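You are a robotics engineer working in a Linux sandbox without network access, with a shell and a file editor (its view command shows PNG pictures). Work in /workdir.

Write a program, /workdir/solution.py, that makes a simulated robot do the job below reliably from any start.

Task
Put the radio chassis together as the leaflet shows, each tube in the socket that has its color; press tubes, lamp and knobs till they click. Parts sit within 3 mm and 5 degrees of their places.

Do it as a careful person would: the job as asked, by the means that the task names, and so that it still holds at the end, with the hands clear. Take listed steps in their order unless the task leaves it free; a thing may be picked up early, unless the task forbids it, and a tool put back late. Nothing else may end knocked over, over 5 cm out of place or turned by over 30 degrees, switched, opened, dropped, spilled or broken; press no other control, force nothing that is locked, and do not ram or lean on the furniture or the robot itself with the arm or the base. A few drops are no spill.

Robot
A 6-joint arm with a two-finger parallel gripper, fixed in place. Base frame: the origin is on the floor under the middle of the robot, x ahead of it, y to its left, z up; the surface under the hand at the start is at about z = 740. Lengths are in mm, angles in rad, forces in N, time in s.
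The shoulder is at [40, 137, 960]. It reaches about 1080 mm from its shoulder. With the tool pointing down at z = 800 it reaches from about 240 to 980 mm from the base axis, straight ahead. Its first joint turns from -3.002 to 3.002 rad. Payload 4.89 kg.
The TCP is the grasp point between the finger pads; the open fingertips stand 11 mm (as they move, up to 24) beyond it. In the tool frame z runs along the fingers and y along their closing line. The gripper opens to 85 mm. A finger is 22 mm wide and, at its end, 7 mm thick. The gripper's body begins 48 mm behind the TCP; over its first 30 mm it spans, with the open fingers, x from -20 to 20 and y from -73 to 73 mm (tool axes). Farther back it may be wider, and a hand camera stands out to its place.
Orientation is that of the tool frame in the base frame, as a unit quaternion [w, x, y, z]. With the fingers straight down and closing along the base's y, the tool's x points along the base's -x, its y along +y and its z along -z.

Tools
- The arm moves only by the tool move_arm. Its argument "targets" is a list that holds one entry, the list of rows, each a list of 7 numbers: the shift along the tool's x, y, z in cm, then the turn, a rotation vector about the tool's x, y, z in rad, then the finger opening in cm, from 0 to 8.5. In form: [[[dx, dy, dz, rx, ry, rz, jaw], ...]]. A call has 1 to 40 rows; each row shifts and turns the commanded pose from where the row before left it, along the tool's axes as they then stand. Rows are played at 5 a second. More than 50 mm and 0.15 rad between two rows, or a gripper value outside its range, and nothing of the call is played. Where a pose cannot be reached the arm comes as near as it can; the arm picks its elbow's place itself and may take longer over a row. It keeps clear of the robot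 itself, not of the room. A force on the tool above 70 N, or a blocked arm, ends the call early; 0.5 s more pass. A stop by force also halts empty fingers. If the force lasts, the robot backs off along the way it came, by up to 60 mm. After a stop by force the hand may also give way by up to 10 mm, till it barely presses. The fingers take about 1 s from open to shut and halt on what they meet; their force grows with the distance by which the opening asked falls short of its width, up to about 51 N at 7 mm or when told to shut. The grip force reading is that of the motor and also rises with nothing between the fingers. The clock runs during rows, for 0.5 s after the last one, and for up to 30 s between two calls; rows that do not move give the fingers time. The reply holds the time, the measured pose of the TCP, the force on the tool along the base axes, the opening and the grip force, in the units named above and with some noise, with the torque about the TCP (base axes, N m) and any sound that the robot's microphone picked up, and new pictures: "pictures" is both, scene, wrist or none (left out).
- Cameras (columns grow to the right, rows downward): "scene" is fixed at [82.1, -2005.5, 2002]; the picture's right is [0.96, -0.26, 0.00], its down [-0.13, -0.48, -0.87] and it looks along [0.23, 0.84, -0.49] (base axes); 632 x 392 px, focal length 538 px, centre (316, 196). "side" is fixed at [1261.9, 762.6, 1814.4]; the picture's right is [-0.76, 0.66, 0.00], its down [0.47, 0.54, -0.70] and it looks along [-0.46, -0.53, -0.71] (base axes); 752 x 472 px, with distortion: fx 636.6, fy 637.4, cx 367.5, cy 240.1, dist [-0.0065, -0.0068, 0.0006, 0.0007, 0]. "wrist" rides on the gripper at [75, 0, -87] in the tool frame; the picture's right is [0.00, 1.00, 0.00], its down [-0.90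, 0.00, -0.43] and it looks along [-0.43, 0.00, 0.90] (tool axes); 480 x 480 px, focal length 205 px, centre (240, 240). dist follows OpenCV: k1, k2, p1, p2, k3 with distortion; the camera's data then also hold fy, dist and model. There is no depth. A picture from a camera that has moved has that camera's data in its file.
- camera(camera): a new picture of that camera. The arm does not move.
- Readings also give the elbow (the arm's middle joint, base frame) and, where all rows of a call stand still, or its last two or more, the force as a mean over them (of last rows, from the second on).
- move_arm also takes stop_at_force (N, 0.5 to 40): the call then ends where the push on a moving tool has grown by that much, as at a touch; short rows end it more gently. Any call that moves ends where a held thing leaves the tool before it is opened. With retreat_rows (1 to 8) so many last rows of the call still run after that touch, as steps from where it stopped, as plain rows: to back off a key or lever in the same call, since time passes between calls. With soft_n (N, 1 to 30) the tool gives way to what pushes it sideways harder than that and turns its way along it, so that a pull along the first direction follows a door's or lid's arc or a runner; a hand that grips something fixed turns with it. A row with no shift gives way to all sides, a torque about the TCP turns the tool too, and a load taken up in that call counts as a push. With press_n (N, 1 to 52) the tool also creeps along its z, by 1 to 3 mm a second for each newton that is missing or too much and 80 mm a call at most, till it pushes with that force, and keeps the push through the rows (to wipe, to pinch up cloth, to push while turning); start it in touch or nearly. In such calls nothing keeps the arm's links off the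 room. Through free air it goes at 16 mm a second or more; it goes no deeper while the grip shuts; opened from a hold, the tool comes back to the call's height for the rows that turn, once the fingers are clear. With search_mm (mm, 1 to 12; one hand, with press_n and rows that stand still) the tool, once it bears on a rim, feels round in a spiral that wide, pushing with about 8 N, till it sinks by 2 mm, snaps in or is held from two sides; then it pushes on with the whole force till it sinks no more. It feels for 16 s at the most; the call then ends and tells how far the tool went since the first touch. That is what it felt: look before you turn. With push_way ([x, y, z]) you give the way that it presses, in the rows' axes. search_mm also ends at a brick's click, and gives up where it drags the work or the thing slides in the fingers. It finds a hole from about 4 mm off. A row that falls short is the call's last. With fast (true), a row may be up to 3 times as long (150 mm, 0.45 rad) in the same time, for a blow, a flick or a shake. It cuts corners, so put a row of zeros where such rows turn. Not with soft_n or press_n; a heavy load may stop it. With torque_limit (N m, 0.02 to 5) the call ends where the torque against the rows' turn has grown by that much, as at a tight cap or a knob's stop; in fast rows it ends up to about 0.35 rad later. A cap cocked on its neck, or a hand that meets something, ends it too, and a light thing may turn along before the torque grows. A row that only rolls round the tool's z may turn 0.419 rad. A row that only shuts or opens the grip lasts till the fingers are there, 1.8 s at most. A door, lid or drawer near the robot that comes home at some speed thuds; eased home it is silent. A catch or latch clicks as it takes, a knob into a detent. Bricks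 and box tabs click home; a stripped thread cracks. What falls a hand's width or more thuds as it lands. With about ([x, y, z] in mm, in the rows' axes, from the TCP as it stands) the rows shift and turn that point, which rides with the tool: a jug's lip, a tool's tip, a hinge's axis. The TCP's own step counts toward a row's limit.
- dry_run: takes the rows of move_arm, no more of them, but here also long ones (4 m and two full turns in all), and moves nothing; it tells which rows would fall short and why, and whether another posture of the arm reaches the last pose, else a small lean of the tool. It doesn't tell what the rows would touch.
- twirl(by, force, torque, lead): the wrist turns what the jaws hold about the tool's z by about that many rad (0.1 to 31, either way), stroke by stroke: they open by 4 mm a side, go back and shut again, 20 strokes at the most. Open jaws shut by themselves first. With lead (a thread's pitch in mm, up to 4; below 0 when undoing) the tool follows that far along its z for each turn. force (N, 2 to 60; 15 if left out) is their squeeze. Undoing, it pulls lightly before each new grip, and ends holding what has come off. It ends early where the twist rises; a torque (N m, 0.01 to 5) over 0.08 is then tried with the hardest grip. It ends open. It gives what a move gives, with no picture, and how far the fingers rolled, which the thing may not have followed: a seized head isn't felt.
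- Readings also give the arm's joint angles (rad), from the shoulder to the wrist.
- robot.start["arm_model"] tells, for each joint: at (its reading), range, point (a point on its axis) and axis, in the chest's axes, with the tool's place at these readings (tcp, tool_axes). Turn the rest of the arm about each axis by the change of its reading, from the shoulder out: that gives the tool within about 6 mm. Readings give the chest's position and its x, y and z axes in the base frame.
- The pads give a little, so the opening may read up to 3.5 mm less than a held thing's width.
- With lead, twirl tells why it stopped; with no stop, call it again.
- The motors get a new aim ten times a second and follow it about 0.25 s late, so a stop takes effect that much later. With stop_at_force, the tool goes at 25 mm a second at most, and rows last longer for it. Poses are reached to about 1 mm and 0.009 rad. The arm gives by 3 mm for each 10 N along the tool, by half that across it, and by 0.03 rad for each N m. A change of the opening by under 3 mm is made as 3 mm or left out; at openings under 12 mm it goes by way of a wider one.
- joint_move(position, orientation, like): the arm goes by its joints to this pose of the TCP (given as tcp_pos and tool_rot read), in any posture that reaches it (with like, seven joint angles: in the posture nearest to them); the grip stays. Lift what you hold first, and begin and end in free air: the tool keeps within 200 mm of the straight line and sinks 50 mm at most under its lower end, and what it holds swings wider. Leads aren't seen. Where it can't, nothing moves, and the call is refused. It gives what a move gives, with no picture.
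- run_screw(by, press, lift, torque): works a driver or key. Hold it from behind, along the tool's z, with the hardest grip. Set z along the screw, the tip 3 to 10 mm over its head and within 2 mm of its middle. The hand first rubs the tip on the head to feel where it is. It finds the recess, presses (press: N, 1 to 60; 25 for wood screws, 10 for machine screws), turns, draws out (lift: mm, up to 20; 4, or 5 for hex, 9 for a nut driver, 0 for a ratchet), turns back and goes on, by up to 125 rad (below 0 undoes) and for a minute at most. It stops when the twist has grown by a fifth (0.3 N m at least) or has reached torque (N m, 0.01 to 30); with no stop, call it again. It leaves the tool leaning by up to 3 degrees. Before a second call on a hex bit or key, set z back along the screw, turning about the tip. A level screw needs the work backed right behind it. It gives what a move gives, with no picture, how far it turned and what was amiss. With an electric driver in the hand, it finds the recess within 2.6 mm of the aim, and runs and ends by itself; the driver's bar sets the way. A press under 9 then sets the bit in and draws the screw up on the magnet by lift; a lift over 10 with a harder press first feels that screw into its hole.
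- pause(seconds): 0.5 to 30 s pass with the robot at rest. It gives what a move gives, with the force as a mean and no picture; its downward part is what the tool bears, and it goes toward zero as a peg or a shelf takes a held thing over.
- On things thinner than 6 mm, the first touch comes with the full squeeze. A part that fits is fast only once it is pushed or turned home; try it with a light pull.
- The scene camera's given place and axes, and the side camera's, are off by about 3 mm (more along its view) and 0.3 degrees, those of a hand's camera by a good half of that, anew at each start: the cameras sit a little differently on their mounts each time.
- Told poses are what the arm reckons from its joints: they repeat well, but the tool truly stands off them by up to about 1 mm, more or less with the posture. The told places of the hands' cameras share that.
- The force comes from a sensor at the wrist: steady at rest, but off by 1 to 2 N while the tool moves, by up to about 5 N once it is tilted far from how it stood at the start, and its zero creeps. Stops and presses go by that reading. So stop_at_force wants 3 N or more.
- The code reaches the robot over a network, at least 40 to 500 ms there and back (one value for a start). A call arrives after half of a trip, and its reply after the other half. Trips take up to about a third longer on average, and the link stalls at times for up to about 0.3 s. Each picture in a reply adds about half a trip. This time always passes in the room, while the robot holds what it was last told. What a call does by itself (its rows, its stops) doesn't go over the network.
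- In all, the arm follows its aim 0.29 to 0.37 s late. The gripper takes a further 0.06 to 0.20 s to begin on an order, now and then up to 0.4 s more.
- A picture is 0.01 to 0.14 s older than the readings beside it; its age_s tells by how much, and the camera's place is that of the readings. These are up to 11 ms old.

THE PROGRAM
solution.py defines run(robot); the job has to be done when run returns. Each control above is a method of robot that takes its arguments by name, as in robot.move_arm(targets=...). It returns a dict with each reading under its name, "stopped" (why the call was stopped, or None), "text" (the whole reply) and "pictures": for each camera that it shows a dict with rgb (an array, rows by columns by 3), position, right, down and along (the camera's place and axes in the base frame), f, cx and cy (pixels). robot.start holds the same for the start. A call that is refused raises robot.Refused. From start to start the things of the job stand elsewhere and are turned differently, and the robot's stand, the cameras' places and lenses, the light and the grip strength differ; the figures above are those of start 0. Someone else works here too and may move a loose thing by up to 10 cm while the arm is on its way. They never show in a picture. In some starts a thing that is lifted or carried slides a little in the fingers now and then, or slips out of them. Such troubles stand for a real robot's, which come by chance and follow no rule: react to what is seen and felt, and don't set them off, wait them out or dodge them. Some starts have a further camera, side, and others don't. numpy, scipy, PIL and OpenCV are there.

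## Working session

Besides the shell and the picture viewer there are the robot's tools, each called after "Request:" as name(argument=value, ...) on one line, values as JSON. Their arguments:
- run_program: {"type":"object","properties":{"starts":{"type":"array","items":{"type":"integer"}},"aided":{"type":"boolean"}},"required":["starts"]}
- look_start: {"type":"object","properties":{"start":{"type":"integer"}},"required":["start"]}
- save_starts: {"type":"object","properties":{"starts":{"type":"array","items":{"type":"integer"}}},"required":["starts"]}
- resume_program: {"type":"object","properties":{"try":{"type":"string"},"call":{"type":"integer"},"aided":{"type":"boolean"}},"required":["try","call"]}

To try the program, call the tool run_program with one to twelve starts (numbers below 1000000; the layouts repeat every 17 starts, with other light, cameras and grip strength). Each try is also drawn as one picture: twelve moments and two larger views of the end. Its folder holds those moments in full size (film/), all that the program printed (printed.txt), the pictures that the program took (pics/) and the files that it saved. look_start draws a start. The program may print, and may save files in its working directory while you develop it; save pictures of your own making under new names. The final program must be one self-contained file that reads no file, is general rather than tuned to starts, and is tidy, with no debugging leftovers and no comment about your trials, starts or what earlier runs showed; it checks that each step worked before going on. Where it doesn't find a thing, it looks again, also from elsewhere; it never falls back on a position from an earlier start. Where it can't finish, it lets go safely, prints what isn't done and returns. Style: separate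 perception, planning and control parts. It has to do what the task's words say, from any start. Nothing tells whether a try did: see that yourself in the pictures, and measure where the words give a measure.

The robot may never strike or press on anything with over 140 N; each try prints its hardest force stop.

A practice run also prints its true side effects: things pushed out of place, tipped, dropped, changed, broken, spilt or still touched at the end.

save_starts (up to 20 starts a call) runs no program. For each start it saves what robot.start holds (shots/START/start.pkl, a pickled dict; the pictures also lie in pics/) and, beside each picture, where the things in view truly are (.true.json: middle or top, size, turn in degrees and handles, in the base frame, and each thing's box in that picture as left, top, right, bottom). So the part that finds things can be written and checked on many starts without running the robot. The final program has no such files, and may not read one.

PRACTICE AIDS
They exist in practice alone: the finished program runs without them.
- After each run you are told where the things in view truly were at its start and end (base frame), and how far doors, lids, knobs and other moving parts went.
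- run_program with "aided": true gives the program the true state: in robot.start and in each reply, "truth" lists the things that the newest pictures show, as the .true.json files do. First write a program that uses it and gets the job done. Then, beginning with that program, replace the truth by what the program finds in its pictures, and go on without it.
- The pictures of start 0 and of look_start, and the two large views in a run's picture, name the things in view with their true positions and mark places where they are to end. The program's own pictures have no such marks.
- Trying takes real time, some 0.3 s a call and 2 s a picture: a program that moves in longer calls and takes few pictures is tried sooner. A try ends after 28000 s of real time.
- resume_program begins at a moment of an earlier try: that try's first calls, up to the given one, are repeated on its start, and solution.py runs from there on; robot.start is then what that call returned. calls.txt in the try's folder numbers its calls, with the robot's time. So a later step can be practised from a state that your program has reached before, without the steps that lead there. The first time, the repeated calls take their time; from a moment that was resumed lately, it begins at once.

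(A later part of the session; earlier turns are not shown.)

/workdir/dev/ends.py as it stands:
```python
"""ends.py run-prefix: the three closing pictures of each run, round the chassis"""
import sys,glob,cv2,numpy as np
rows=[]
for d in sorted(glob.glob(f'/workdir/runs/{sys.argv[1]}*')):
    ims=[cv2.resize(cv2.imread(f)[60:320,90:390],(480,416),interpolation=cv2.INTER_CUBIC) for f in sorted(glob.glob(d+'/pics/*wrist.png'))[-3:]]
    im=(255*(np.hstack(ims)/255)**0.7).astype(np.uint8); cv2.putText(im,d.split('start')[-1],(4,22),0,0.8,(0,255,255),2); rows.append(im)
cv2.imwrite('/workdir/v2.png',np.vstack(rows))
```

View /workdir/v2.png

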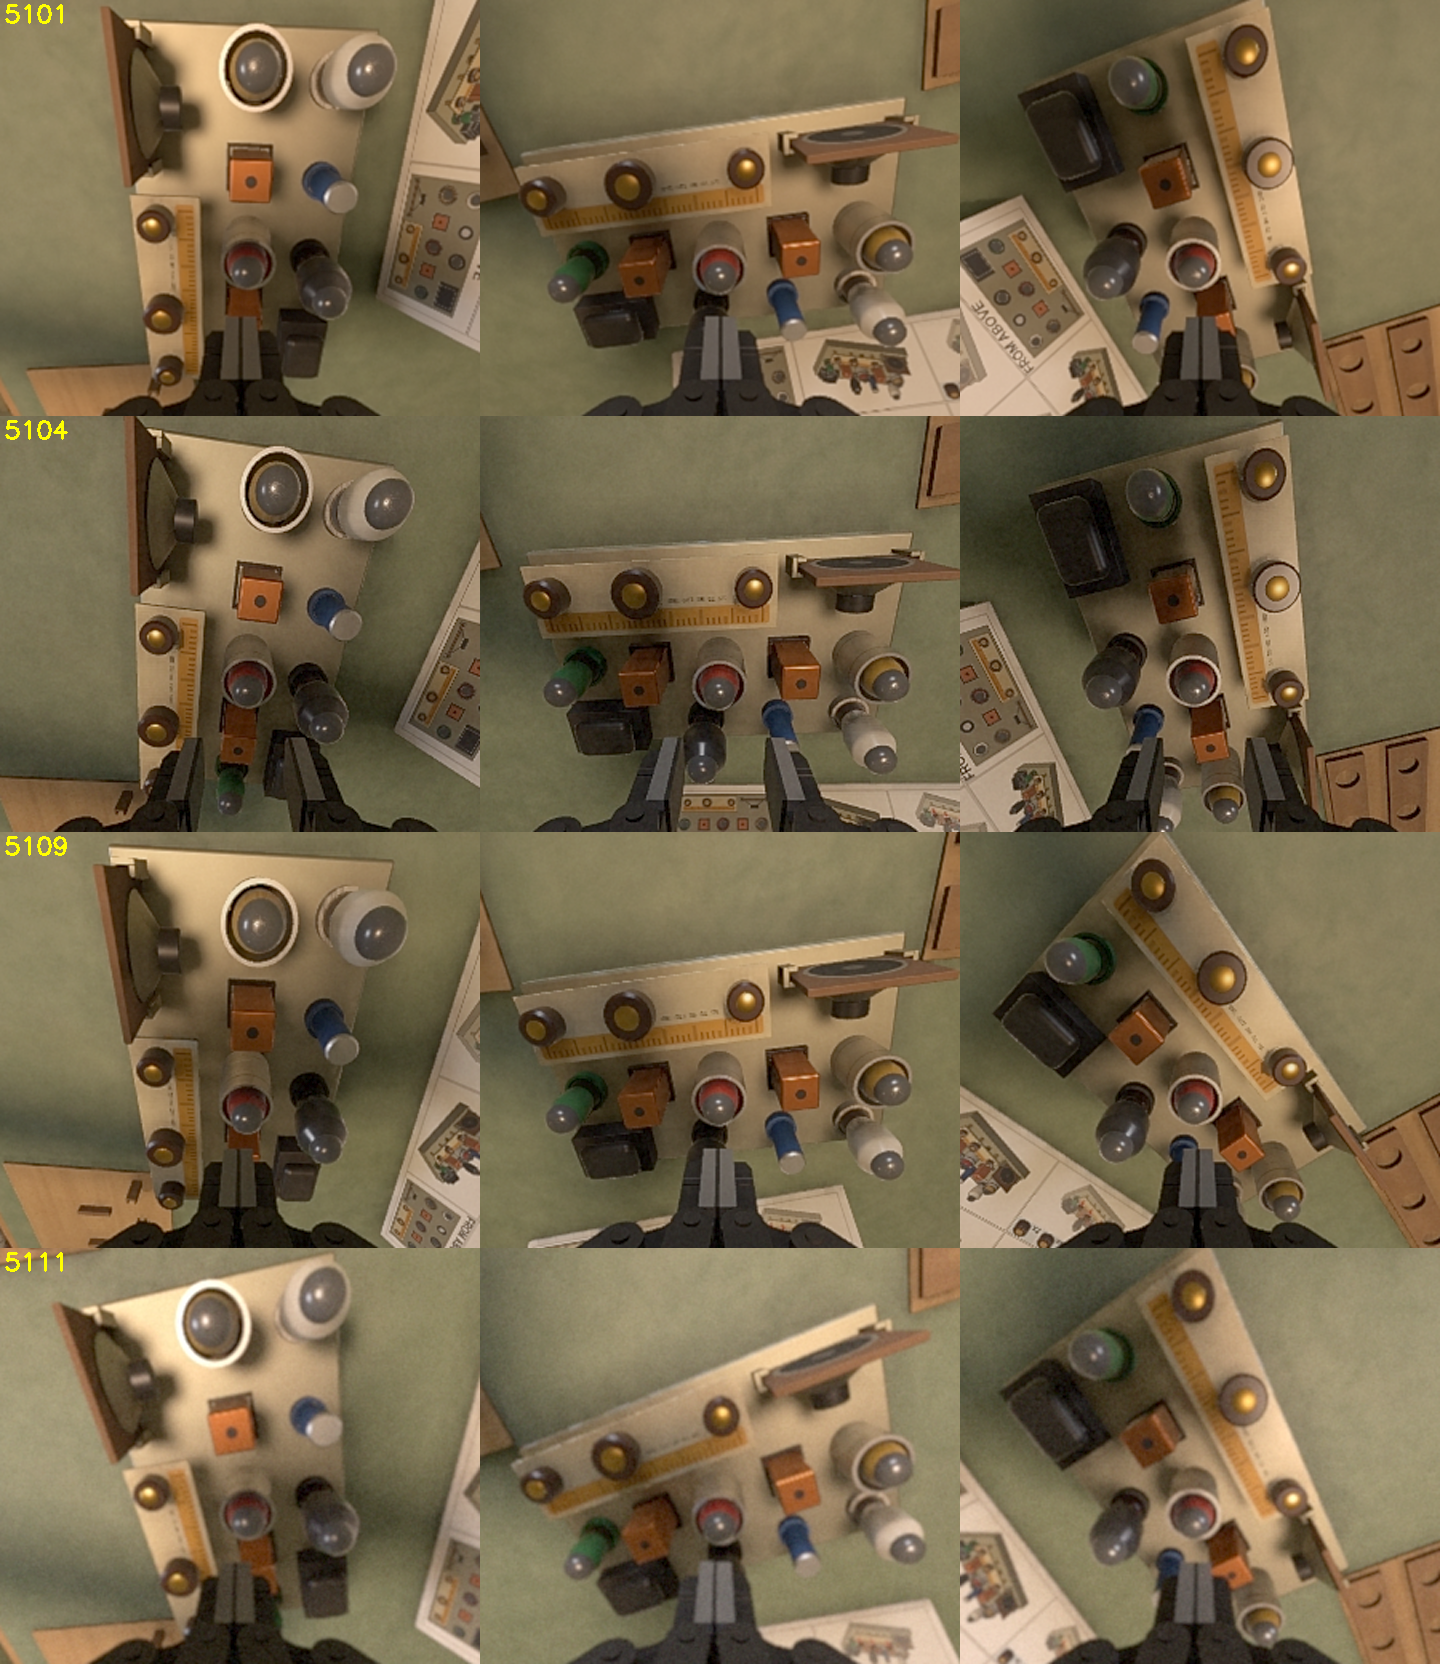

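Request:
run_program(starts=[5102,5113,5115,5105], aided=false)

```text
start 5102: the program ran to its end; ended at 1273 s after 355 calls; force stops 0; side effects: none; picture: runs/038_start5102/film.png
truly, at the start (base frame, mm): radio chassis middle [780.0, -160.0, 785.0], turned -95.0 degrees; tube shield middle [513.0, 257.0, 772.0], turned 11.0 degrees; coil can middle [682.0, -483.0, 776.0], turned -90.0 degrees; tube shield middle [508.0, 183.0, 775.0], turned -9.0 degrees; coil can middle [682.0, -545.0, 776.0], turned -90.0 degrees; filter capacitor middle [615.0, 57.0, 779.0], turned -90.0 degrees; radio speaker middle [686.0, -397.0, 788.0], turned -90.0 degrees; dial plate middle [610.0, -455.0, 760.0], turned -90.0 degrees; gold radio tube middle [615.0, 135.0, 785.0], turned -90.0 degrees; red radio tube middle [734.0, 71.0, 754.0], turned -7.0 degrees; green radio tube middle [685.0, 57.0, 779.0], turned -90.0 degrees; white radio tube middle [746.0, 153.0, 757.0], turned -17.0 degrees; black radio tube middle [615.0, 213.0, 791.0], turned -90.0 degrees; dial lamp middle [528.0, 29.0, 753.0], turned -179.0 degrees; small radio knob middle [537.0, -511.0, 755.0], turned 105.0 degrees; large tuning knob middle [500.0, -388.0, 754.0], turned 73.0 degrees
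truly, at the end (base frame, mm): radio chassis middle [780.0, -160.0, 785.0], turned -95.0 degrees; tube shield middle [795.0, -43.0, 809.0], turned -24.0 degrees; coil can middle [779.0, -222.0, 810.0], turned -5.0 degrees; tube shield middle [784.0, -162.0, 809.0], turned -25.0 degrees; coil can middle [790.0, -103.0, 810.0], turned -5.0 degrees; filter capacitor middle [846.0, -117.0, 813.0], turned -106.0 degrees; radio speaker middle [731.0, -57.0, 822.0], turned -95.0 degrees; dial plate middle [718.0, -200.0, 816.0], turned -95.0 degrees; gold radio tube middle [795.0, -43.0, 821.0], turned -92.0 degrees; red radio tube middle [784.0, -163.0, 821.0], turned -99.0 degrees; green radio tube middle [773.0, -282.0, 815.0], turned -135.0 degrees; white radio tube middle [852.0, -48.0, 825.0], turned 163.0 degrees; black radio tube middle [840.0, -184.0, 827.0], turned -120.0 degrees; dial lamp middle [723.0, -167.0, 795.0], turned -86.0 degrees; small radio knob middle [719.0, -131.0, 829.0], turned 107.0 degrees; large tuning knob middle [712.0, -208.0, 829.0], turned 40.0 degrees
The radio is put together.

start 5113: the program ran to its end; ended at 1555 s after 416 calls; force stops 0; side effects: none; picture: runs/038_start5113/film.png
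truly, at the start (base frame, mm): radio chassis middle [887.0, -13.0, 785.0], turned -93.0 degrees; tube shield middle [606.0, 401.0, 772.0], turned -159.0 degrees; coil can middle [853.0, -383.0, 754.0], turned -3.0 degrees; tube shield middle [649.0, 242.0, 775.0], turned -80.0 degrees; coil can middle [749.0, -427.0, 776.0], turned -177.0 degrees; filter capacitor middle [657.0, 334.0, 779.0], turned 169.0 degrees; radio speaker middle [782.0, -254.0, 788.0], turned -89.0 degrees; dial plate middle [708.0, -314.0, 760.0], turned -89.0 degrees; gold radio tube middle [786.0, 284.0, 785.0], turned 130.0 degrees; red radio tube middle [785.0, 363.0, 785.0], turned -90.0 degrees; green radio tube middle [848.0, 255.0, 754.0], turned 59.0 degrees; white radio tube middle [855.0, 338.0, 758.0], turned -4.0 degrees; black radio tube middle [715.0, 363.0, 791.0], turned -90.0 degrees; dial lamp middle [590.0, 179.0, 747.0], turned 167.0 degrees; small radio knob middle [657.0, -426.0, 755.0], turned -152.0 degrees; large tuning knob middle [614.0, -265.0, 755.0], turned 107.0 degrees
truly, at the end (base frame, mm): radio chassis middle [887.0, -13.0, 785.0], turned -93.0 degrees; tube shield middle [896.0, 104.0, 809.0], turned 172.0 degrees; coil can middle [894.0, 44.0, 810.0], turned 177.0 degrees; tube shield middle [891.0, -15.0, 809.0], turned -117.0 degrees; coil can middle [888.0, -75.0, 810.0], turned 177.0 degrees; filter capacitor middle [951.0, 33.0, 813.0], turned 42.0 degrees; radio speaker middle [834.0, 87.0, 821.0], turned -93.0 degrees; dial plate middle [828.0, -57.0, 816.0], turned -93.0 degrees; gold radio tube middle [896.0, 104.0, 821.0], turned 111.0 degrees; red radio tube middle [891.0, -16.0, 821.0], turned -101.0 degrees; green radio tube middle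 [886.0, -135.0, 815.0], turned 111.0 degrees; white radio tube middle [954.0, 102.0, 825.0], turned 178.0 degrees; black radio tube middle [948.0, -34.0, 827.0], turned 147.0 degrees; dial lamp middle [831.0, -23.0, 795.0], turned -144.0 degrees; small radio knob middle [819.0, -126.0, 829.0], turned -123.0 degrees; large tuning knob middle [822.0, -64.0, 829.0], turned 132.0 degrees
green tube: the arm stopped on its way
The radio is put together.

start 5115: the program ran to its end; ended at 1302 s after 350 calls; force stops 0; side effects: none; picture: runs/038_start5115/film.png
truly, at the start (base frame, mm): radio chassis middle [769.0, -162.0, 785.0], turned -95.0 degrees; tube shield middle [495.0, 238.0, 772.0], turned -105.0 degrees; coil can middle [711.0, -495.0, 776.0], turned -171.0 degrees; tube shield middle [509.0, 87.0, 775.0], turned 103.0 degrees; coil can middle [751.0, -552.0, 754.0], turned -170.0 degrees; filter capacitor middle [556.0, 33.0, 779.0], turned -95.0 degrees; radio speaker middle [686.0, -397.0, 788.0], turned -90.0 degrees; dial plate middle [610.0, -455.0, 760.0], turned -90.0 degrees; gold radio tube middle [743.0, 77.0, 755.0], turned -81.0 degrees; red radio tube middle [734.0, 222.0, 754.0], turned 149.0 degrees; green radio tube middle [685.0, 57.0, 779.0], turned -90.0 degrees; white radio tube middle [685.0, 135.0, 789.0], turned -90.0 degrees; black radio tube middle [570.0, 109.0, 766.0], turned -166.0 degrees; dial lamp middle [530.0, 182.0, 753.0], turned -68.0 degrees; small radio knob middle [534.0, -542.0, 755.0], turned 145.0 degrees; large tuning knob middle [509.0, -459.0, 755.0], turned -70.0 degrees
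truly, at the end (base frame, mm): radio chassis middle [769.0, -162.0, 785.0], turned -95.0 degrees; tube shield middle [784.0, -44.0, 809.0], turned -130.0 degrees; coil can middle [768.0, -224.0, 810.0], turned -95.0 degrees; tube shield middle [773.0, -163.0, 809.0], turned 78.0 degrees; coil can middle [779.0, -104.0, 810.0], turned -5.0 degrees; filter capacitor middle [836.0, -117.0, 813.0], turned -99.0 degrees; radio speaker middle [721.0, -59.0, 822.0], turned -95.0 degrees; dial plate middle [708.0, -203.0, 816.0], turned -95.0 degrees; gold radio tube middle [784.0, -44.0, 821.0], turned -180.0 degrees; red radio tube middle [773.0, -164.0, 821.0], turned -170.0 degrees; green radio tube middle [763.0, -284.0, 815.0], turned -134.0 degrees; white radio tube middle [842.0, -50.0, 825.0], turned -101.0 degrees; black radio tube middle [830.0, -185.0, 827.0], turned -73.0 degrees; dial lamp middle [713.0, -169.0, 795.0], turned -121.0 degrees; small radio knob middle [696.0, -272.0, 829.0], turned 168.0 degrees; large tuning knob middle [702.0, -210.0, 829.0], turned -40.0 degrees
The radio is put together.

start 5105: the program ran to its end; ended at 1561 s after 414 calls; force stops 0; side effects: none; picture: runs/038_start5105/film.png
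truly, at the start (base frame, mm): radio chassis middle [947.0, -60.0, 785.0], turned -94.0 degrees; tube shield middle [700.0, 270.0, 775.0], turned 12.0 degrees; coil can middle [752.0, -520.0, 754.0], turned 32.0 degrees; tube shield middle [680.0, 133.0, 775.0], turned -160.0 degrees; coil can middle [832.0, -445.0, 776.0], turned -90.0 degrees; filter capacitor middle [897.0, 259.0, 773.0], turned 145.0 degrees; radio speaker middle [836.0, -297.0, 788.0], turned -90.0 degrees; dial plate middle [760.0, -355.0, 760.0], turned -90.0 degrees; gold radio tube middle [765.0, 235.0, 785.0], turned -90.0 degrees; red radio tube middle [834.0, 313.0, 785.0], turned -90.0 degrees; green radio tube middle [895.0, 200.0, 753.0], turned -177.0 degrees; white radio tube middle [835.0, 235.0, 789.0], turned -90.0 degrees; black radio tube middle [892.0, 326.0, 762.0], turned 19.0 degrees; dial lamp middle [821.0, 367.0, 747.0], turned 93.0 degrees; small radio knob middle [701.0, -356.0, 755.0], turned 92.0 degrees; large tuning knob middle [661.0, -294.0, 755.0], turned -145.0 degrees
truly, at the end (base frame, mm): radio chassis middle [947.0, -60.0, 785.0], turned -94.0 degrees; tube shield middle [950.0, -62.0, 809.0], turned 110.0 degrees; coil can middle [956.0, -3.0, 810.0], turned 86.0 degrees; tube shield middle [958.0, 58.0, 809.0], turned -102.0 degrees; coil can middle [947.0, -123.0, 810.0], turned -93.0 degrees; filter capacitor middle [1013.0, -15.0, 813.0], turned 111.0 degrees; radio speaker middle [896.0, 41.0, 821.0], turned -94.0 degrees; dial plate middle [887.0, -103.0, 816.0], turned -94.0 degrees; gold radio tube middle [959.0, 57.0, 821.0], turned -112.0 degrees; red radio tube middle [951.0, -62.0, 821.0], turned 59.0 degrees; green radio tube middle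 [944.0, -182.0, 815.0], turned -171.0 degrees; white radio tube middle [1017.0, 54.0, 825.0], turned -82.0 degrees; black radio tube middle [1008.0, -82.0, 827.0], turned 148.0 degrees; small radio knob middle [877.0, -172.0, 829.0], turned 110.0 degrees; large tuning knob middle [881.0, -110.0, 829.0], turned -124.0 degrees; small radio knob middle [886.0, -32.0, 829.0], turned -86.0 degrees
shield: it is no longer where it was
shield: the arm stopped on its way
The radio is put together.
```

```bash
cd /workdir && python dev/ends.py 038; ls runs/037_start5111; head -20 runs/037_start5111/calls.txt; for d in runs/037_* runs/038_*; do echo == $d; grep -n -i -E "stop|left|slip|thud|drop" $d/calls.txt | grep -v -i "stop_at_force" | head -20; done
```

```text
calls.txt
film
film.png
pics
printed.txt
solution.py
1 5.6 s move_arm
2 9.1 s move_arm
3 12.6 s move_arm
4 16.1 s move_arm
5 19.2 s move_arm
6 22.9 s move_arm
7 26.7 s move_arm
8 30.4 s move_arm
9 34.1 s move_arm
10 46.9 s move_arm
11 52.0 s move_arm
12 58.1 s move_arm
13 63.0 s move_arm
14 68.2 s move_arm
15 73.9 s move_arm
16 78.6 s move_arm
17 93.2 s move_arm
18 97.2 s move_arm
19 102.3 s move_arm
20 107.0 s move_arm
== runs/037_start5101
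== runs/037_start5104
== runs/037_start5109
== runs/037_start5111
== runs/038_start5102
== runs/038_start5105
== runs/038_start5113
== runs/038_start5115
```

View /workdir/v2.png

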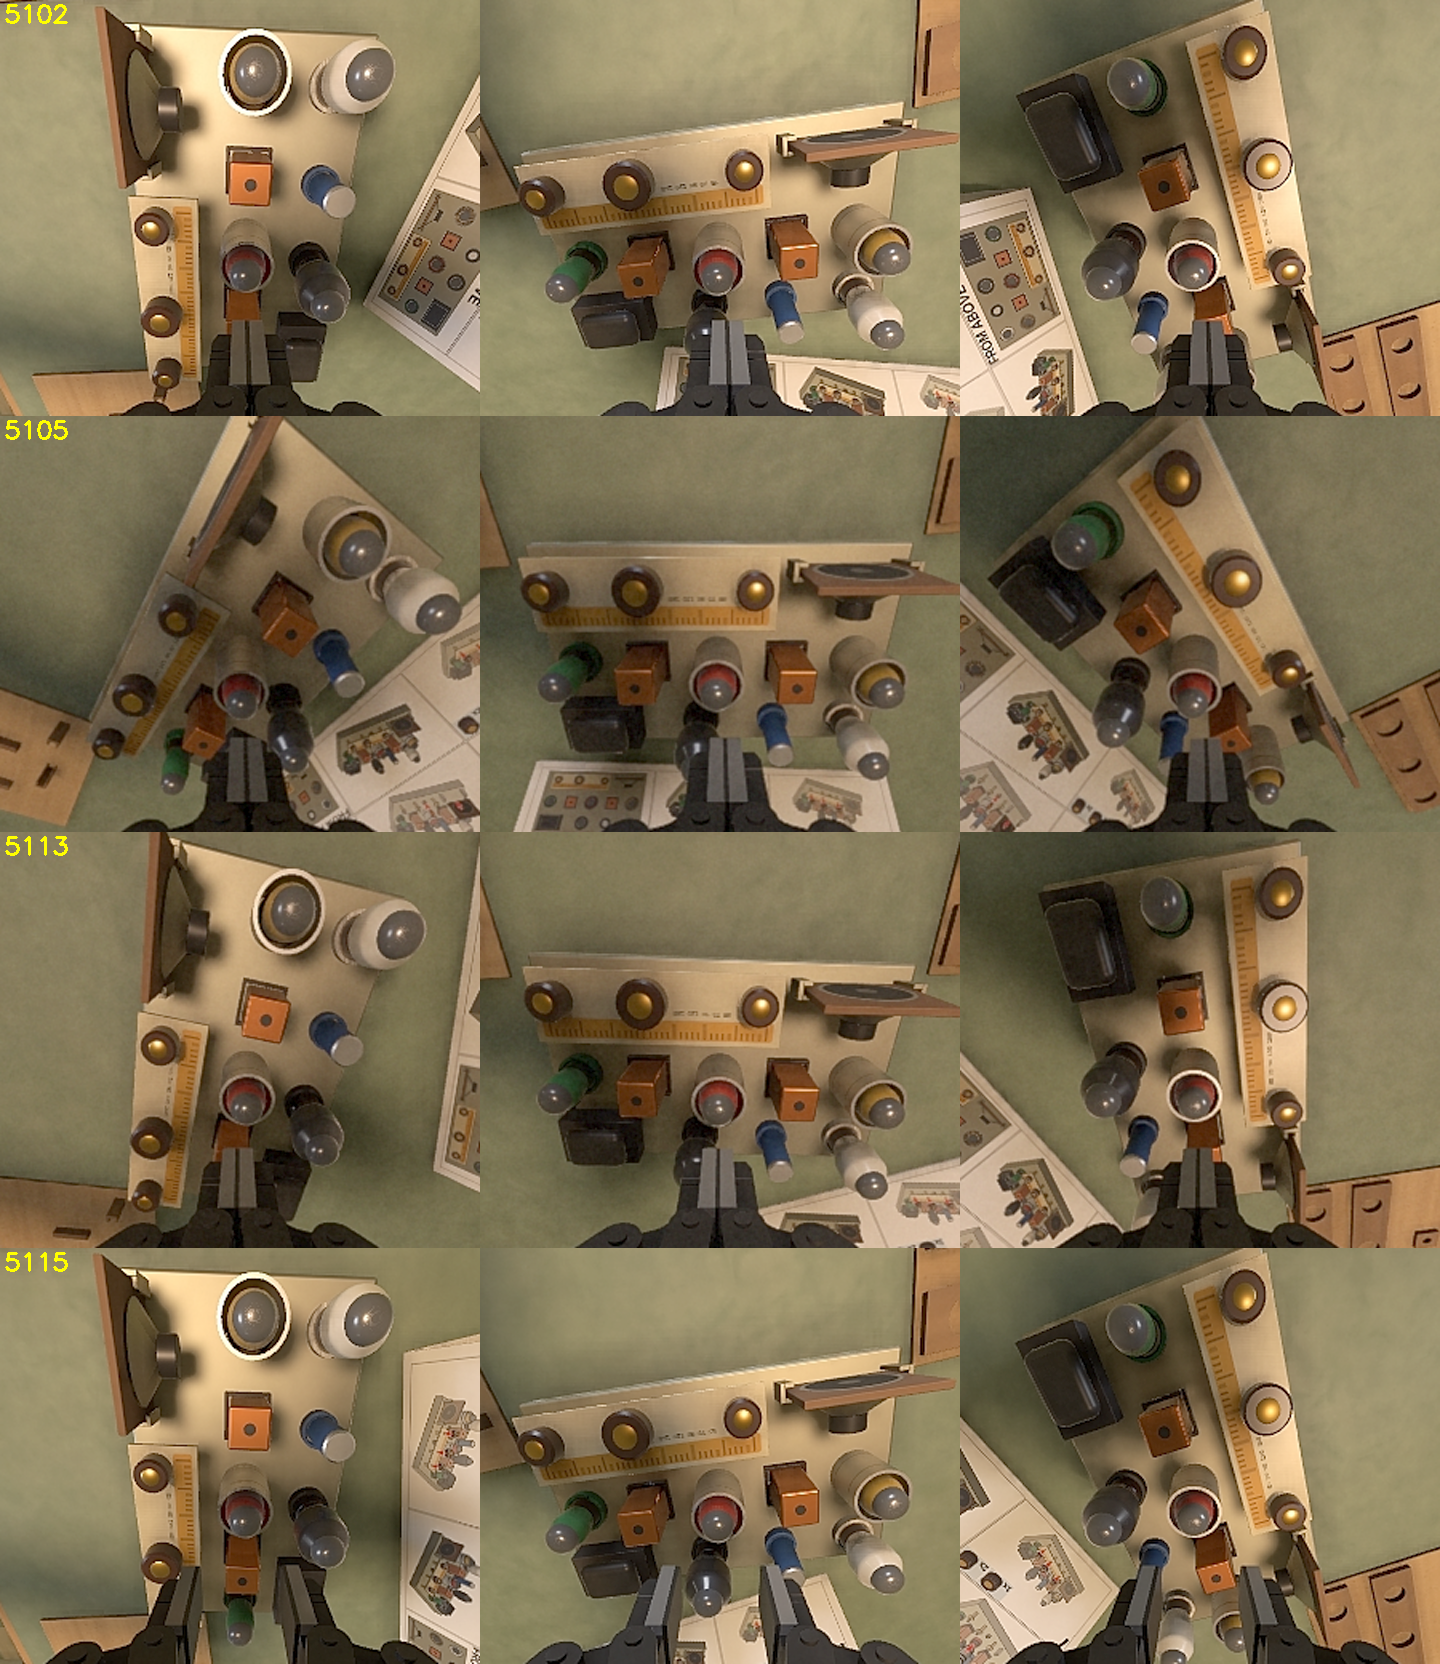

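Request:
run_program(starts=[5103,5108,5114,5107], aided=false)

```text
start 5103: the program ran to its end; ended at 1356 s after 372 calls; force stops 0; side effects: none; picture: runs/039_start5103/film.png
truly, at the start (base frame, mm): radio chassis middle [804.0, -167.0, 785.0], turned -90.0 degrees; tube shield middle [489.0, 160.0, 772.0], turned 31.0 degrees; coil can middle [524.0, -520.0, 776.0], turned -143.0 degrees; tube shield middle [517.0, 84.0, 775.0], turned -100.0 degrees; coil can middle [568.0, -302.0, 754.0], turned -13.0 degrees; filter capacitor middle [580.0, 28.0, 779.0], turned -62.0 degrees; radio speaker middle [625.0, -266.0, 757.0], turned 0.0 degrees; dial plate middle [610.0, -455.0, 760.0], turned -90.0 degrees; gold radio tube middle [615.0, 135.0, 785.0], turned -90.0 degrees; red radio tube middle [685.0, 213.0, 785.0], turned -90.0 degrees; green radio tube middle [745.0, 183.0, 753.0], turned 15.0 degrees; white radio tube middle [813.0, 77.0, 758.0], turned 177.0 degrees; black radio tube middle [615.0, 213.0, 791.0], turned -90.0 degrees; dial lamp middle [678.0, 270.0, 747.0], turned 91.0 degrees; small radio knob middle [680.0, -574.0, 754.0], turned 31.0 degrees; large tuning knob middle [498.0, -439.0, 753.0], turned -103.0 degrees
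truly, at the end (base frame, mm): radio chassis middle [804.0, -167.0, 785.0], turned -90.0 degrees; tube shield middle [810.0, -50.0, 809.0], turned 21.0 degrees; coil can middle [807.0, -229.0, 810.0], turned -90.0 degrees; tube shield middle [808.0, -170.0, 809.0], turned -109.0 degrees; coil can middle [808.0, -110.0, 810.0], turned -90.0 degrees; filter capacitor middle [867.0, -118.0, 813.0], turned -70.0 degrees; radio speaker middle [747.0, -70.0, 822.0], turned -90.0 degrees; dial plate middle [746.0, -214.0, 816.0], turned -90.0 degrees; gold radio tube middle [809.0, -49.0, 821.0], turned -94.0 degrees; red radio tube middle [808.0, -169.0, 821.0], turned -133.0 degrees; green radio tube middle [807.0, -289.0, 815.0], turned 168.0 degrees; white radio tube middle [867.0, -50.0, 825.0], turned -113.0 degrees; black radio tube middle [866.0, -186.0, 827.0], turned -118.0 degrees; dial lamp middle [748.0, -179.0, 795.0], turned 149.0 degrees; small radio knob middle [741.0, -143.0, 829.0], turned 145.0 degrees; large tuning knob middle [741.0, -221.0, 829.0], turned -129.0 degrees
small knob: the arm stopped on its way
The radio is put together.

start 5108: the program ran to its end; ended at 1474 s after 364 calls; force stops 0; side effects: none; picture: runs/039_start5108/film.png
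truly, at the start (base frame, mm): radio chassis middle [847.0, -2.0, 785.0], turned -92.0 degrees; tube shield middle [590.0, 378.0, 775.0], turned -44.0 degrees; coil can middle [743.0, -344.0, 776.0], turned -72.0 degrees; tube shield middle [558.0, 169.0, 772.0], turned -109.0 degrees; coil can middle [534.0, -462.0, 754.0], turned -179.0 degrees; filter capacitor middle [665.0, 207.0, 779.0], turned -90.0 degrees; radio speaker middle [736.0, -247.0, 788.0], turned -90.0 degrees; dial plate middle [660.0, -305.0, 760.0], turned -90.0 degrees; gold radio tube middle [665.0, 285.0, 785.0], turned -90.0 degrees; red radio tube middle [797.0, 240.0, 755.0], turned 7.0 degrees; green radio tube middle [602.0, 235.0, 759.0], turned -92.0 degrees; white radio tube middle [863.0, 323.0, 758.0], turned 179.0 degrees; black radio tube middle [869.0, 434.0, 759.0], turned -148.0 degrees; dial lamp middle [549.0, 277.0, 749.0], turned -120.0 degrees; small radio knob middle [575.0, -362.0, 755.0], turned -107.0 degrees; large tuning knob middle [668.0, -178.0, 752.0], turned 18.0 degrees
truly, at the end (base frame, mm): radio chassis middle [847.0, -2.0, 785.0], turned -92.0 degrees; tube shield middle [855.0, 116.0, 809.0], turned -78.0 degrees; coil can middle [849.0, -64.0, 810.0], turned -2.0 degrees; tube shield middle [852.0, -4.0, 809.0], turned -123.0 degrees; coil can middle [853.0, 55.0, 810.0], turned -2.0 degrees; filter capacitor middle [911.0, 46.0, 813.0], turned -93.0 degrees; radio speaker middle [793.0, 98.0, 822.0], turned -92.0 degrees; dial plate middle [711.0, -92.0, 742.0], turned -88.0 degrees; gold radio tube middle [855.0, 115.0, 821.0], turned -106.0 degrees; red radio tube middle [851.0, -5.0, 821.0], turned -107.0 degrees; green radio tube middle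 [848.0, -124.0, 815.0], turned 116.0 degrees; white radio tube middle [913.0, 114.0, 825.0], turned -136.0 degrees; black radio tube middle [909.0, -22.0, 827.0], turned 31.0 degrees; dial lamp middle [791.0, -13.0, 795.0], turned 113.0 degrees; small radio knob middle [575.0, -362.0, 755.0], turned -107.0 degrees; large tuning knob middle [660.0, 90.0, 749.0], turned 94.0 degrees
shield: it is no longer where it was
dial plate: the arm stopped on its way
dial plate: it is hemmed in
dial plate: it is hemmed in
dial plate: there is no way to take it
dial plate: there is no way to take it
dial plate: there is no way to take it
dial plate: there is no way to take it
dial plate: there is no way to take it
Not done: dial plate, small knob, large knob, small knob

start 5114: the program ran to its end; ended at 1299 s after 354 calls; force stops 0; side effects: none; picture: runs/039_start5114/film.png
truly, at the start (base frame, mm): radio chassis middle [795.0, -113.0, 785.0], turned -84.0 degrees; tube shield middle [540.0, 260.0, 775.0], turned -90.0 degrees; coil can middle [682.0, -433.0, 776.0], turned -90.0 degrees; tube shield middle [536.0, 122.0, 775.0], turned 125.0 degrees; coil can middle [643.0, -564.0, 754.0], turned -38.0 degrees; filter capacitor middle [580.0, 181.0, 779.0], turned -131.0 degrees; radio speaker middle [686.0, -347.0, 788.0], turned -90.0 degrees; dial plate middle [610.0, -405.0, 760.0], turned -90.0 degrees; gold radio tube middle [738.0, 273.0, 754.0], turned 5.0 degrees; red radio tube middle [748.0, 203.0, 754.0], turned -47.0 degrees; green radio tube middle [746.0, 156.0, 753.0], turned -32.0 degrees; white radio tube middle [685.0, 185.0, 789.0], turned -90.0 degrees; black radio tube middle [615.0, 263.0, 791.0], turned -90.0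 degrees; dial lamp middle [540.0, 185.0, 761.0], turned -90.0 degrees; small radio knob middle [540.0, -493.0, 755.0], turned 58.0 degrees; large tuning knob middle [516.0, -294.0, 755.0], turned 141.0 degrees
truly, at the end (base frame, mm): radio chassis middle [795.0, -113.0, 785.0], turned -84.0 degrees; tube shield middle [799.0, -115.0, 809.0], turned -123.0 degrees; coil can middle [805.0, -175.0, 810.0], turned 6.0 degrees; tube shield middle [787.0, 4.0, 809.0], turned 123.0 degrees; coil can middle [794.0, -56.0, 810.0], turned 96.0 degrees; filter capacitor middle [852.0, -58.0, 813.0], turned -152.0 degrees; radio speaker middle [728.0, -22.0, 822.0], turned -84.0 degrees; dial plate middle [742.0, -165.0, 816.0], turned -84.0 degrees; gold radio tube middle [788.0, 4.0, 821.0], turned 85.0 degrees; red radio tube middle [800.0, -115.0, 821.0], turned 154.0 degrees; green radio tube middle [811.0, -234.0, 815.0], turned -108.0 degrees; white radio tube middle [846.0, 10.0, 825.0], turned -93.0 degrees; black radio tube middle [859.0, -125.0, 827.0], turned -129.0 degrees; dial lamp middle [741.0, -131.0, 795.0], turned -31.0 degrees; small radio knob middle [730.0, -96.0, 829.0], turned 57.0 degrees; large tuning knob middle [738.0, -173.0, 829.0], turned 160.0 degrees
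The radio is put together.

start 5107: the program ran to its end; ended at 1365 s after 363 calls; force stops 0; side effects: none; picture: runs/039_start5107/film.png
truly, at the start (base frame, mm): radio chassis middle [899.0, -116.0, 785.0], turned -91.0 degrees; tube shield middle [647.0, 266.0, 775.0], turned -81.0 degrees; coil can middle [782.0, -433.0, 776.0], turned -90.0 degrees; tube shield middle [613.0, 136.0, 775.0], turned 140.0 degrees; coil can middle [801.0, -481.0, 776.0], turned -96.0 degrees; filter capacitor middle [838.0, 141.0, 773.0], turned 128.0 degrees; radio speaker middle [786.0, -347.0, 788.0], turned -90.0 degrees; dial plate middle [710.0, -405.0, 760.0], turned -90.0 degrees; gold radio tube middle [674.0, 203.0, 760.0], turned 4.0 degrees; red radio tube middle [785.0, 263.0, 785.0], turned -90.0 degrees; green radio tube middle [785.0, 107.0, 779.0], turned -90.0 degrees; white radio tube middle [872.0, 198.0, 758.0], turned -54.0 degrees; black radio tube middle [715.0, 263.0, 791.0], turned -90.0 degrees; dial lamp middle [665.0, 73.0, 753.0], turned 102.0 degrees; small radio knob middle [598.0, -402.0, 753.0], turned -173.0 degrees; large tuning knob middle [594.0, -343.0, 753.0], turned -24.0 degrees
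truly, at the end (base frame, mm): radio chassis middle [899.0, -116.0, 785.0], turned -91.0 degrees; tube shield middle [906.0, 2.0, 809.0], turned -98.0 degrees; coil can middle [901.0, -178.0, 810.0], turned -1.0 degrees; tube shield middle [904.0, -118.0, 809.0], turned 126.0 degrees; coil can middle [905.0, -58.0, 810.0], turned -91.0 degrees; filter capacitor middle [962.0, -68.0, 813.0], turned 29.0 degrees; radio speaker middle [843.0, -17.0, 822.0], turned -91.0 degrees; dial plate middle [840.0, -161.0, 816.0], turned -91.0 degrees; gold radio tube middle [906.0, 2.0, 821.0], turned -97.0 degrees; red radio tube middle [903.0, -118.0, 821.0], turned -97.0 degrees; green radio tube middle [900.0, -238.0, 815.0], turned -129.0 degrees; white radio tube middle [964.0, 1.0, 825.0], turned -24.0 degrees; black radio tube middle [960.0, -135.0, 827.0], turned 121.0 degrees; dial lamp middle [843.0, -126.0, 795.0], turned 153.0 degrees; small radio knob middle [836.0, -90.0, 829.0], turned 148.0 degrees; large tuning knob middle [835.0, -168.0, 829.0], turned -35.0 degrees
The radio is put together.
```

```bash
cd /workdir && python dev/ends.py 039; grep -n -B12 -A6 -E "stopped on its way|lift was stopped" solution.py; cat dev/mon.py; cat dev/pick.py; ls runs/037_start5111/pics | head; cat runs/037_start5111/pics/$(ls runs/037_start5111/pics | grep json | sed -n 20p)
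```

```text
1840-
1841-    # ---- Moving and looking
1842-
1843-    def route_to(self, goal):
1844-        return self.planner.route(self.arm.aim, goal, self.arm.width, self.held, self.grip)
1845-
1846-    def go(self, goal, **options):
1847-        """Moves to a pose, over everything that is known."""
1848-        route = self.route_to(goal)
1849-        if route is None:
1850-            raise Trouble('there is no free way')
1851-        if not self.arm.follow(route, rest=3, **options):
1852:            raise Trouble('the arm stopped on its way')
1853-        self.arm.settle()
1854-
1855-    def rise(self):
1856-        """Lifts the hand clear by feel; where that is stopped, with the wrist straightening on the way."""
1857-        arm, kinematics, height = self.arm, self.planner.kinematics, self.scene.floor + 170
1858-        if not arm.slide(self.planner.raised(arm.aim, height), 5, stop_at_force=10):
--
1975-            arm.slide(backed_off(arm.aim, 1.2))
1976-        grip = inverse(part.pose) @ tool @ shift(*(apply(inverse(tool), arm.pose[:3, 3]) * (1, 0, 1)))
1977-        arm.set_fingers(0)
1978-        if not -4.5 < arm.width - transfer.width < 2.5:
1979-            part.shunned.append(tool)
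1980-            arm.set_fingers(max(transfer.pick.opening, arm.width + 6))
1981-            arm.slide(backed_off(tool))
1982-            raise Trouble('the fingers did not meet it rightly')
1983-        self.held, self.grip = part, grip
1984-        part.clicked, part.presses, part.failures = False, 0, -1
1985-        self.taken_from = replace(transfer, place=transfer.pick, target=part.pose, seat=None)
1986-        if not arm.slide(moved(arm.aim, self.planner.lift(part, tool, transfer.width)), 7, rest=0):
1987:            raise Trouble('the lift was stopped')
1988-
1989-    def still_holds(self):
1990-        return self.arm.width > max(self.taken_from.width - 7, 1)
1991-
1992-    def line_up(self, transfer):
1993-        """Holds the part over its target, by pictures of both. Returns the stance at the target."""
"""mon.py run first last [cols]: montage of the program's wrist pictures"""
import sys,glob,cv2,numpy as np
run,a,b=sys.argv[1],int(sys.argv[2]),int(sys.argv[3]); cols=int(sys.argv[4]) if len(sys.argv)>4 else 4
fs=[f for f in sorted(glob.glob(f'/workdir/runs/{run}/pics/*wrist.png')) if a<=int(f.split('/')[-1].split('_')[0])<=b]
s=1280//cols; ims=[]
for f in fs:
    im=cv2.resize(cv2.imread(f),(s,s),interpolation=cv2.INTER_AREA); im=(255*(im/255)**0.7).astype(np.uint8)
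    cv2.putText(im,f.split('/')[-1][:3],(4,18),0,0.6,(0,255,255),2); ims.append(im)
while len(ims)%cols: ims.append(np.zeros((s,s,3),np.uint8))
cv2.imwrite('/workdir/v.png',np.vstack([np.hstack(ims[i:i+cols]) for i in range(0,len(ims),cols)]))
"""pick.py cols run:k,k ...: chosen wrist pictures"""
import sys,glob,cv2,numpy as np
cols=int(sys.argv[1]); s=1440//cols; ims=[]
for a in sys.argv[2:]:
    run,ks=a.split(':')
    for k in ks.split(','):
        im=cv2.imread(glob.glob(f'/workdir/runs/*{run}/pics/{int(k):03d}_wrist.png')[-1])[40:400,60:420]
        im=(255*(cv2.resize(im,(s,s),interpolation=cv2.INTER_AREA)/255)**0.7).astype(np.uint8); cv2.putText(im,f'{run[-4:]} {k}',(4,16),0,0.5,(0,255,255),1); ims.append(im)
while len(ims)%cols: ims.append(np.zeros((s,s,3),np.uint8))
cv2.imwrite('/workdir/v.png',np.vstack([np.hstack(ims[i:i+cols]) for i in range(0,len(ims),cols)]))
000_scene.json
000_scene.png
000_side.json
000_side.png
000_wrist.json
000_wrist.png
001_wrist.json
001_wrist.png
003_wrist.json
003_wrist.png
{"position": [681.1, 142.3, 1025.9], "right": [0.6325, -0.7746, 0.0029], "down": [-0.6834, -0.5562, 0.4729], "along": [-0.3647, -0.3012, -0.8811], "f": 205.1, "cx": 240.0, "cy": 240.0, "age_s": 0.125}
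```

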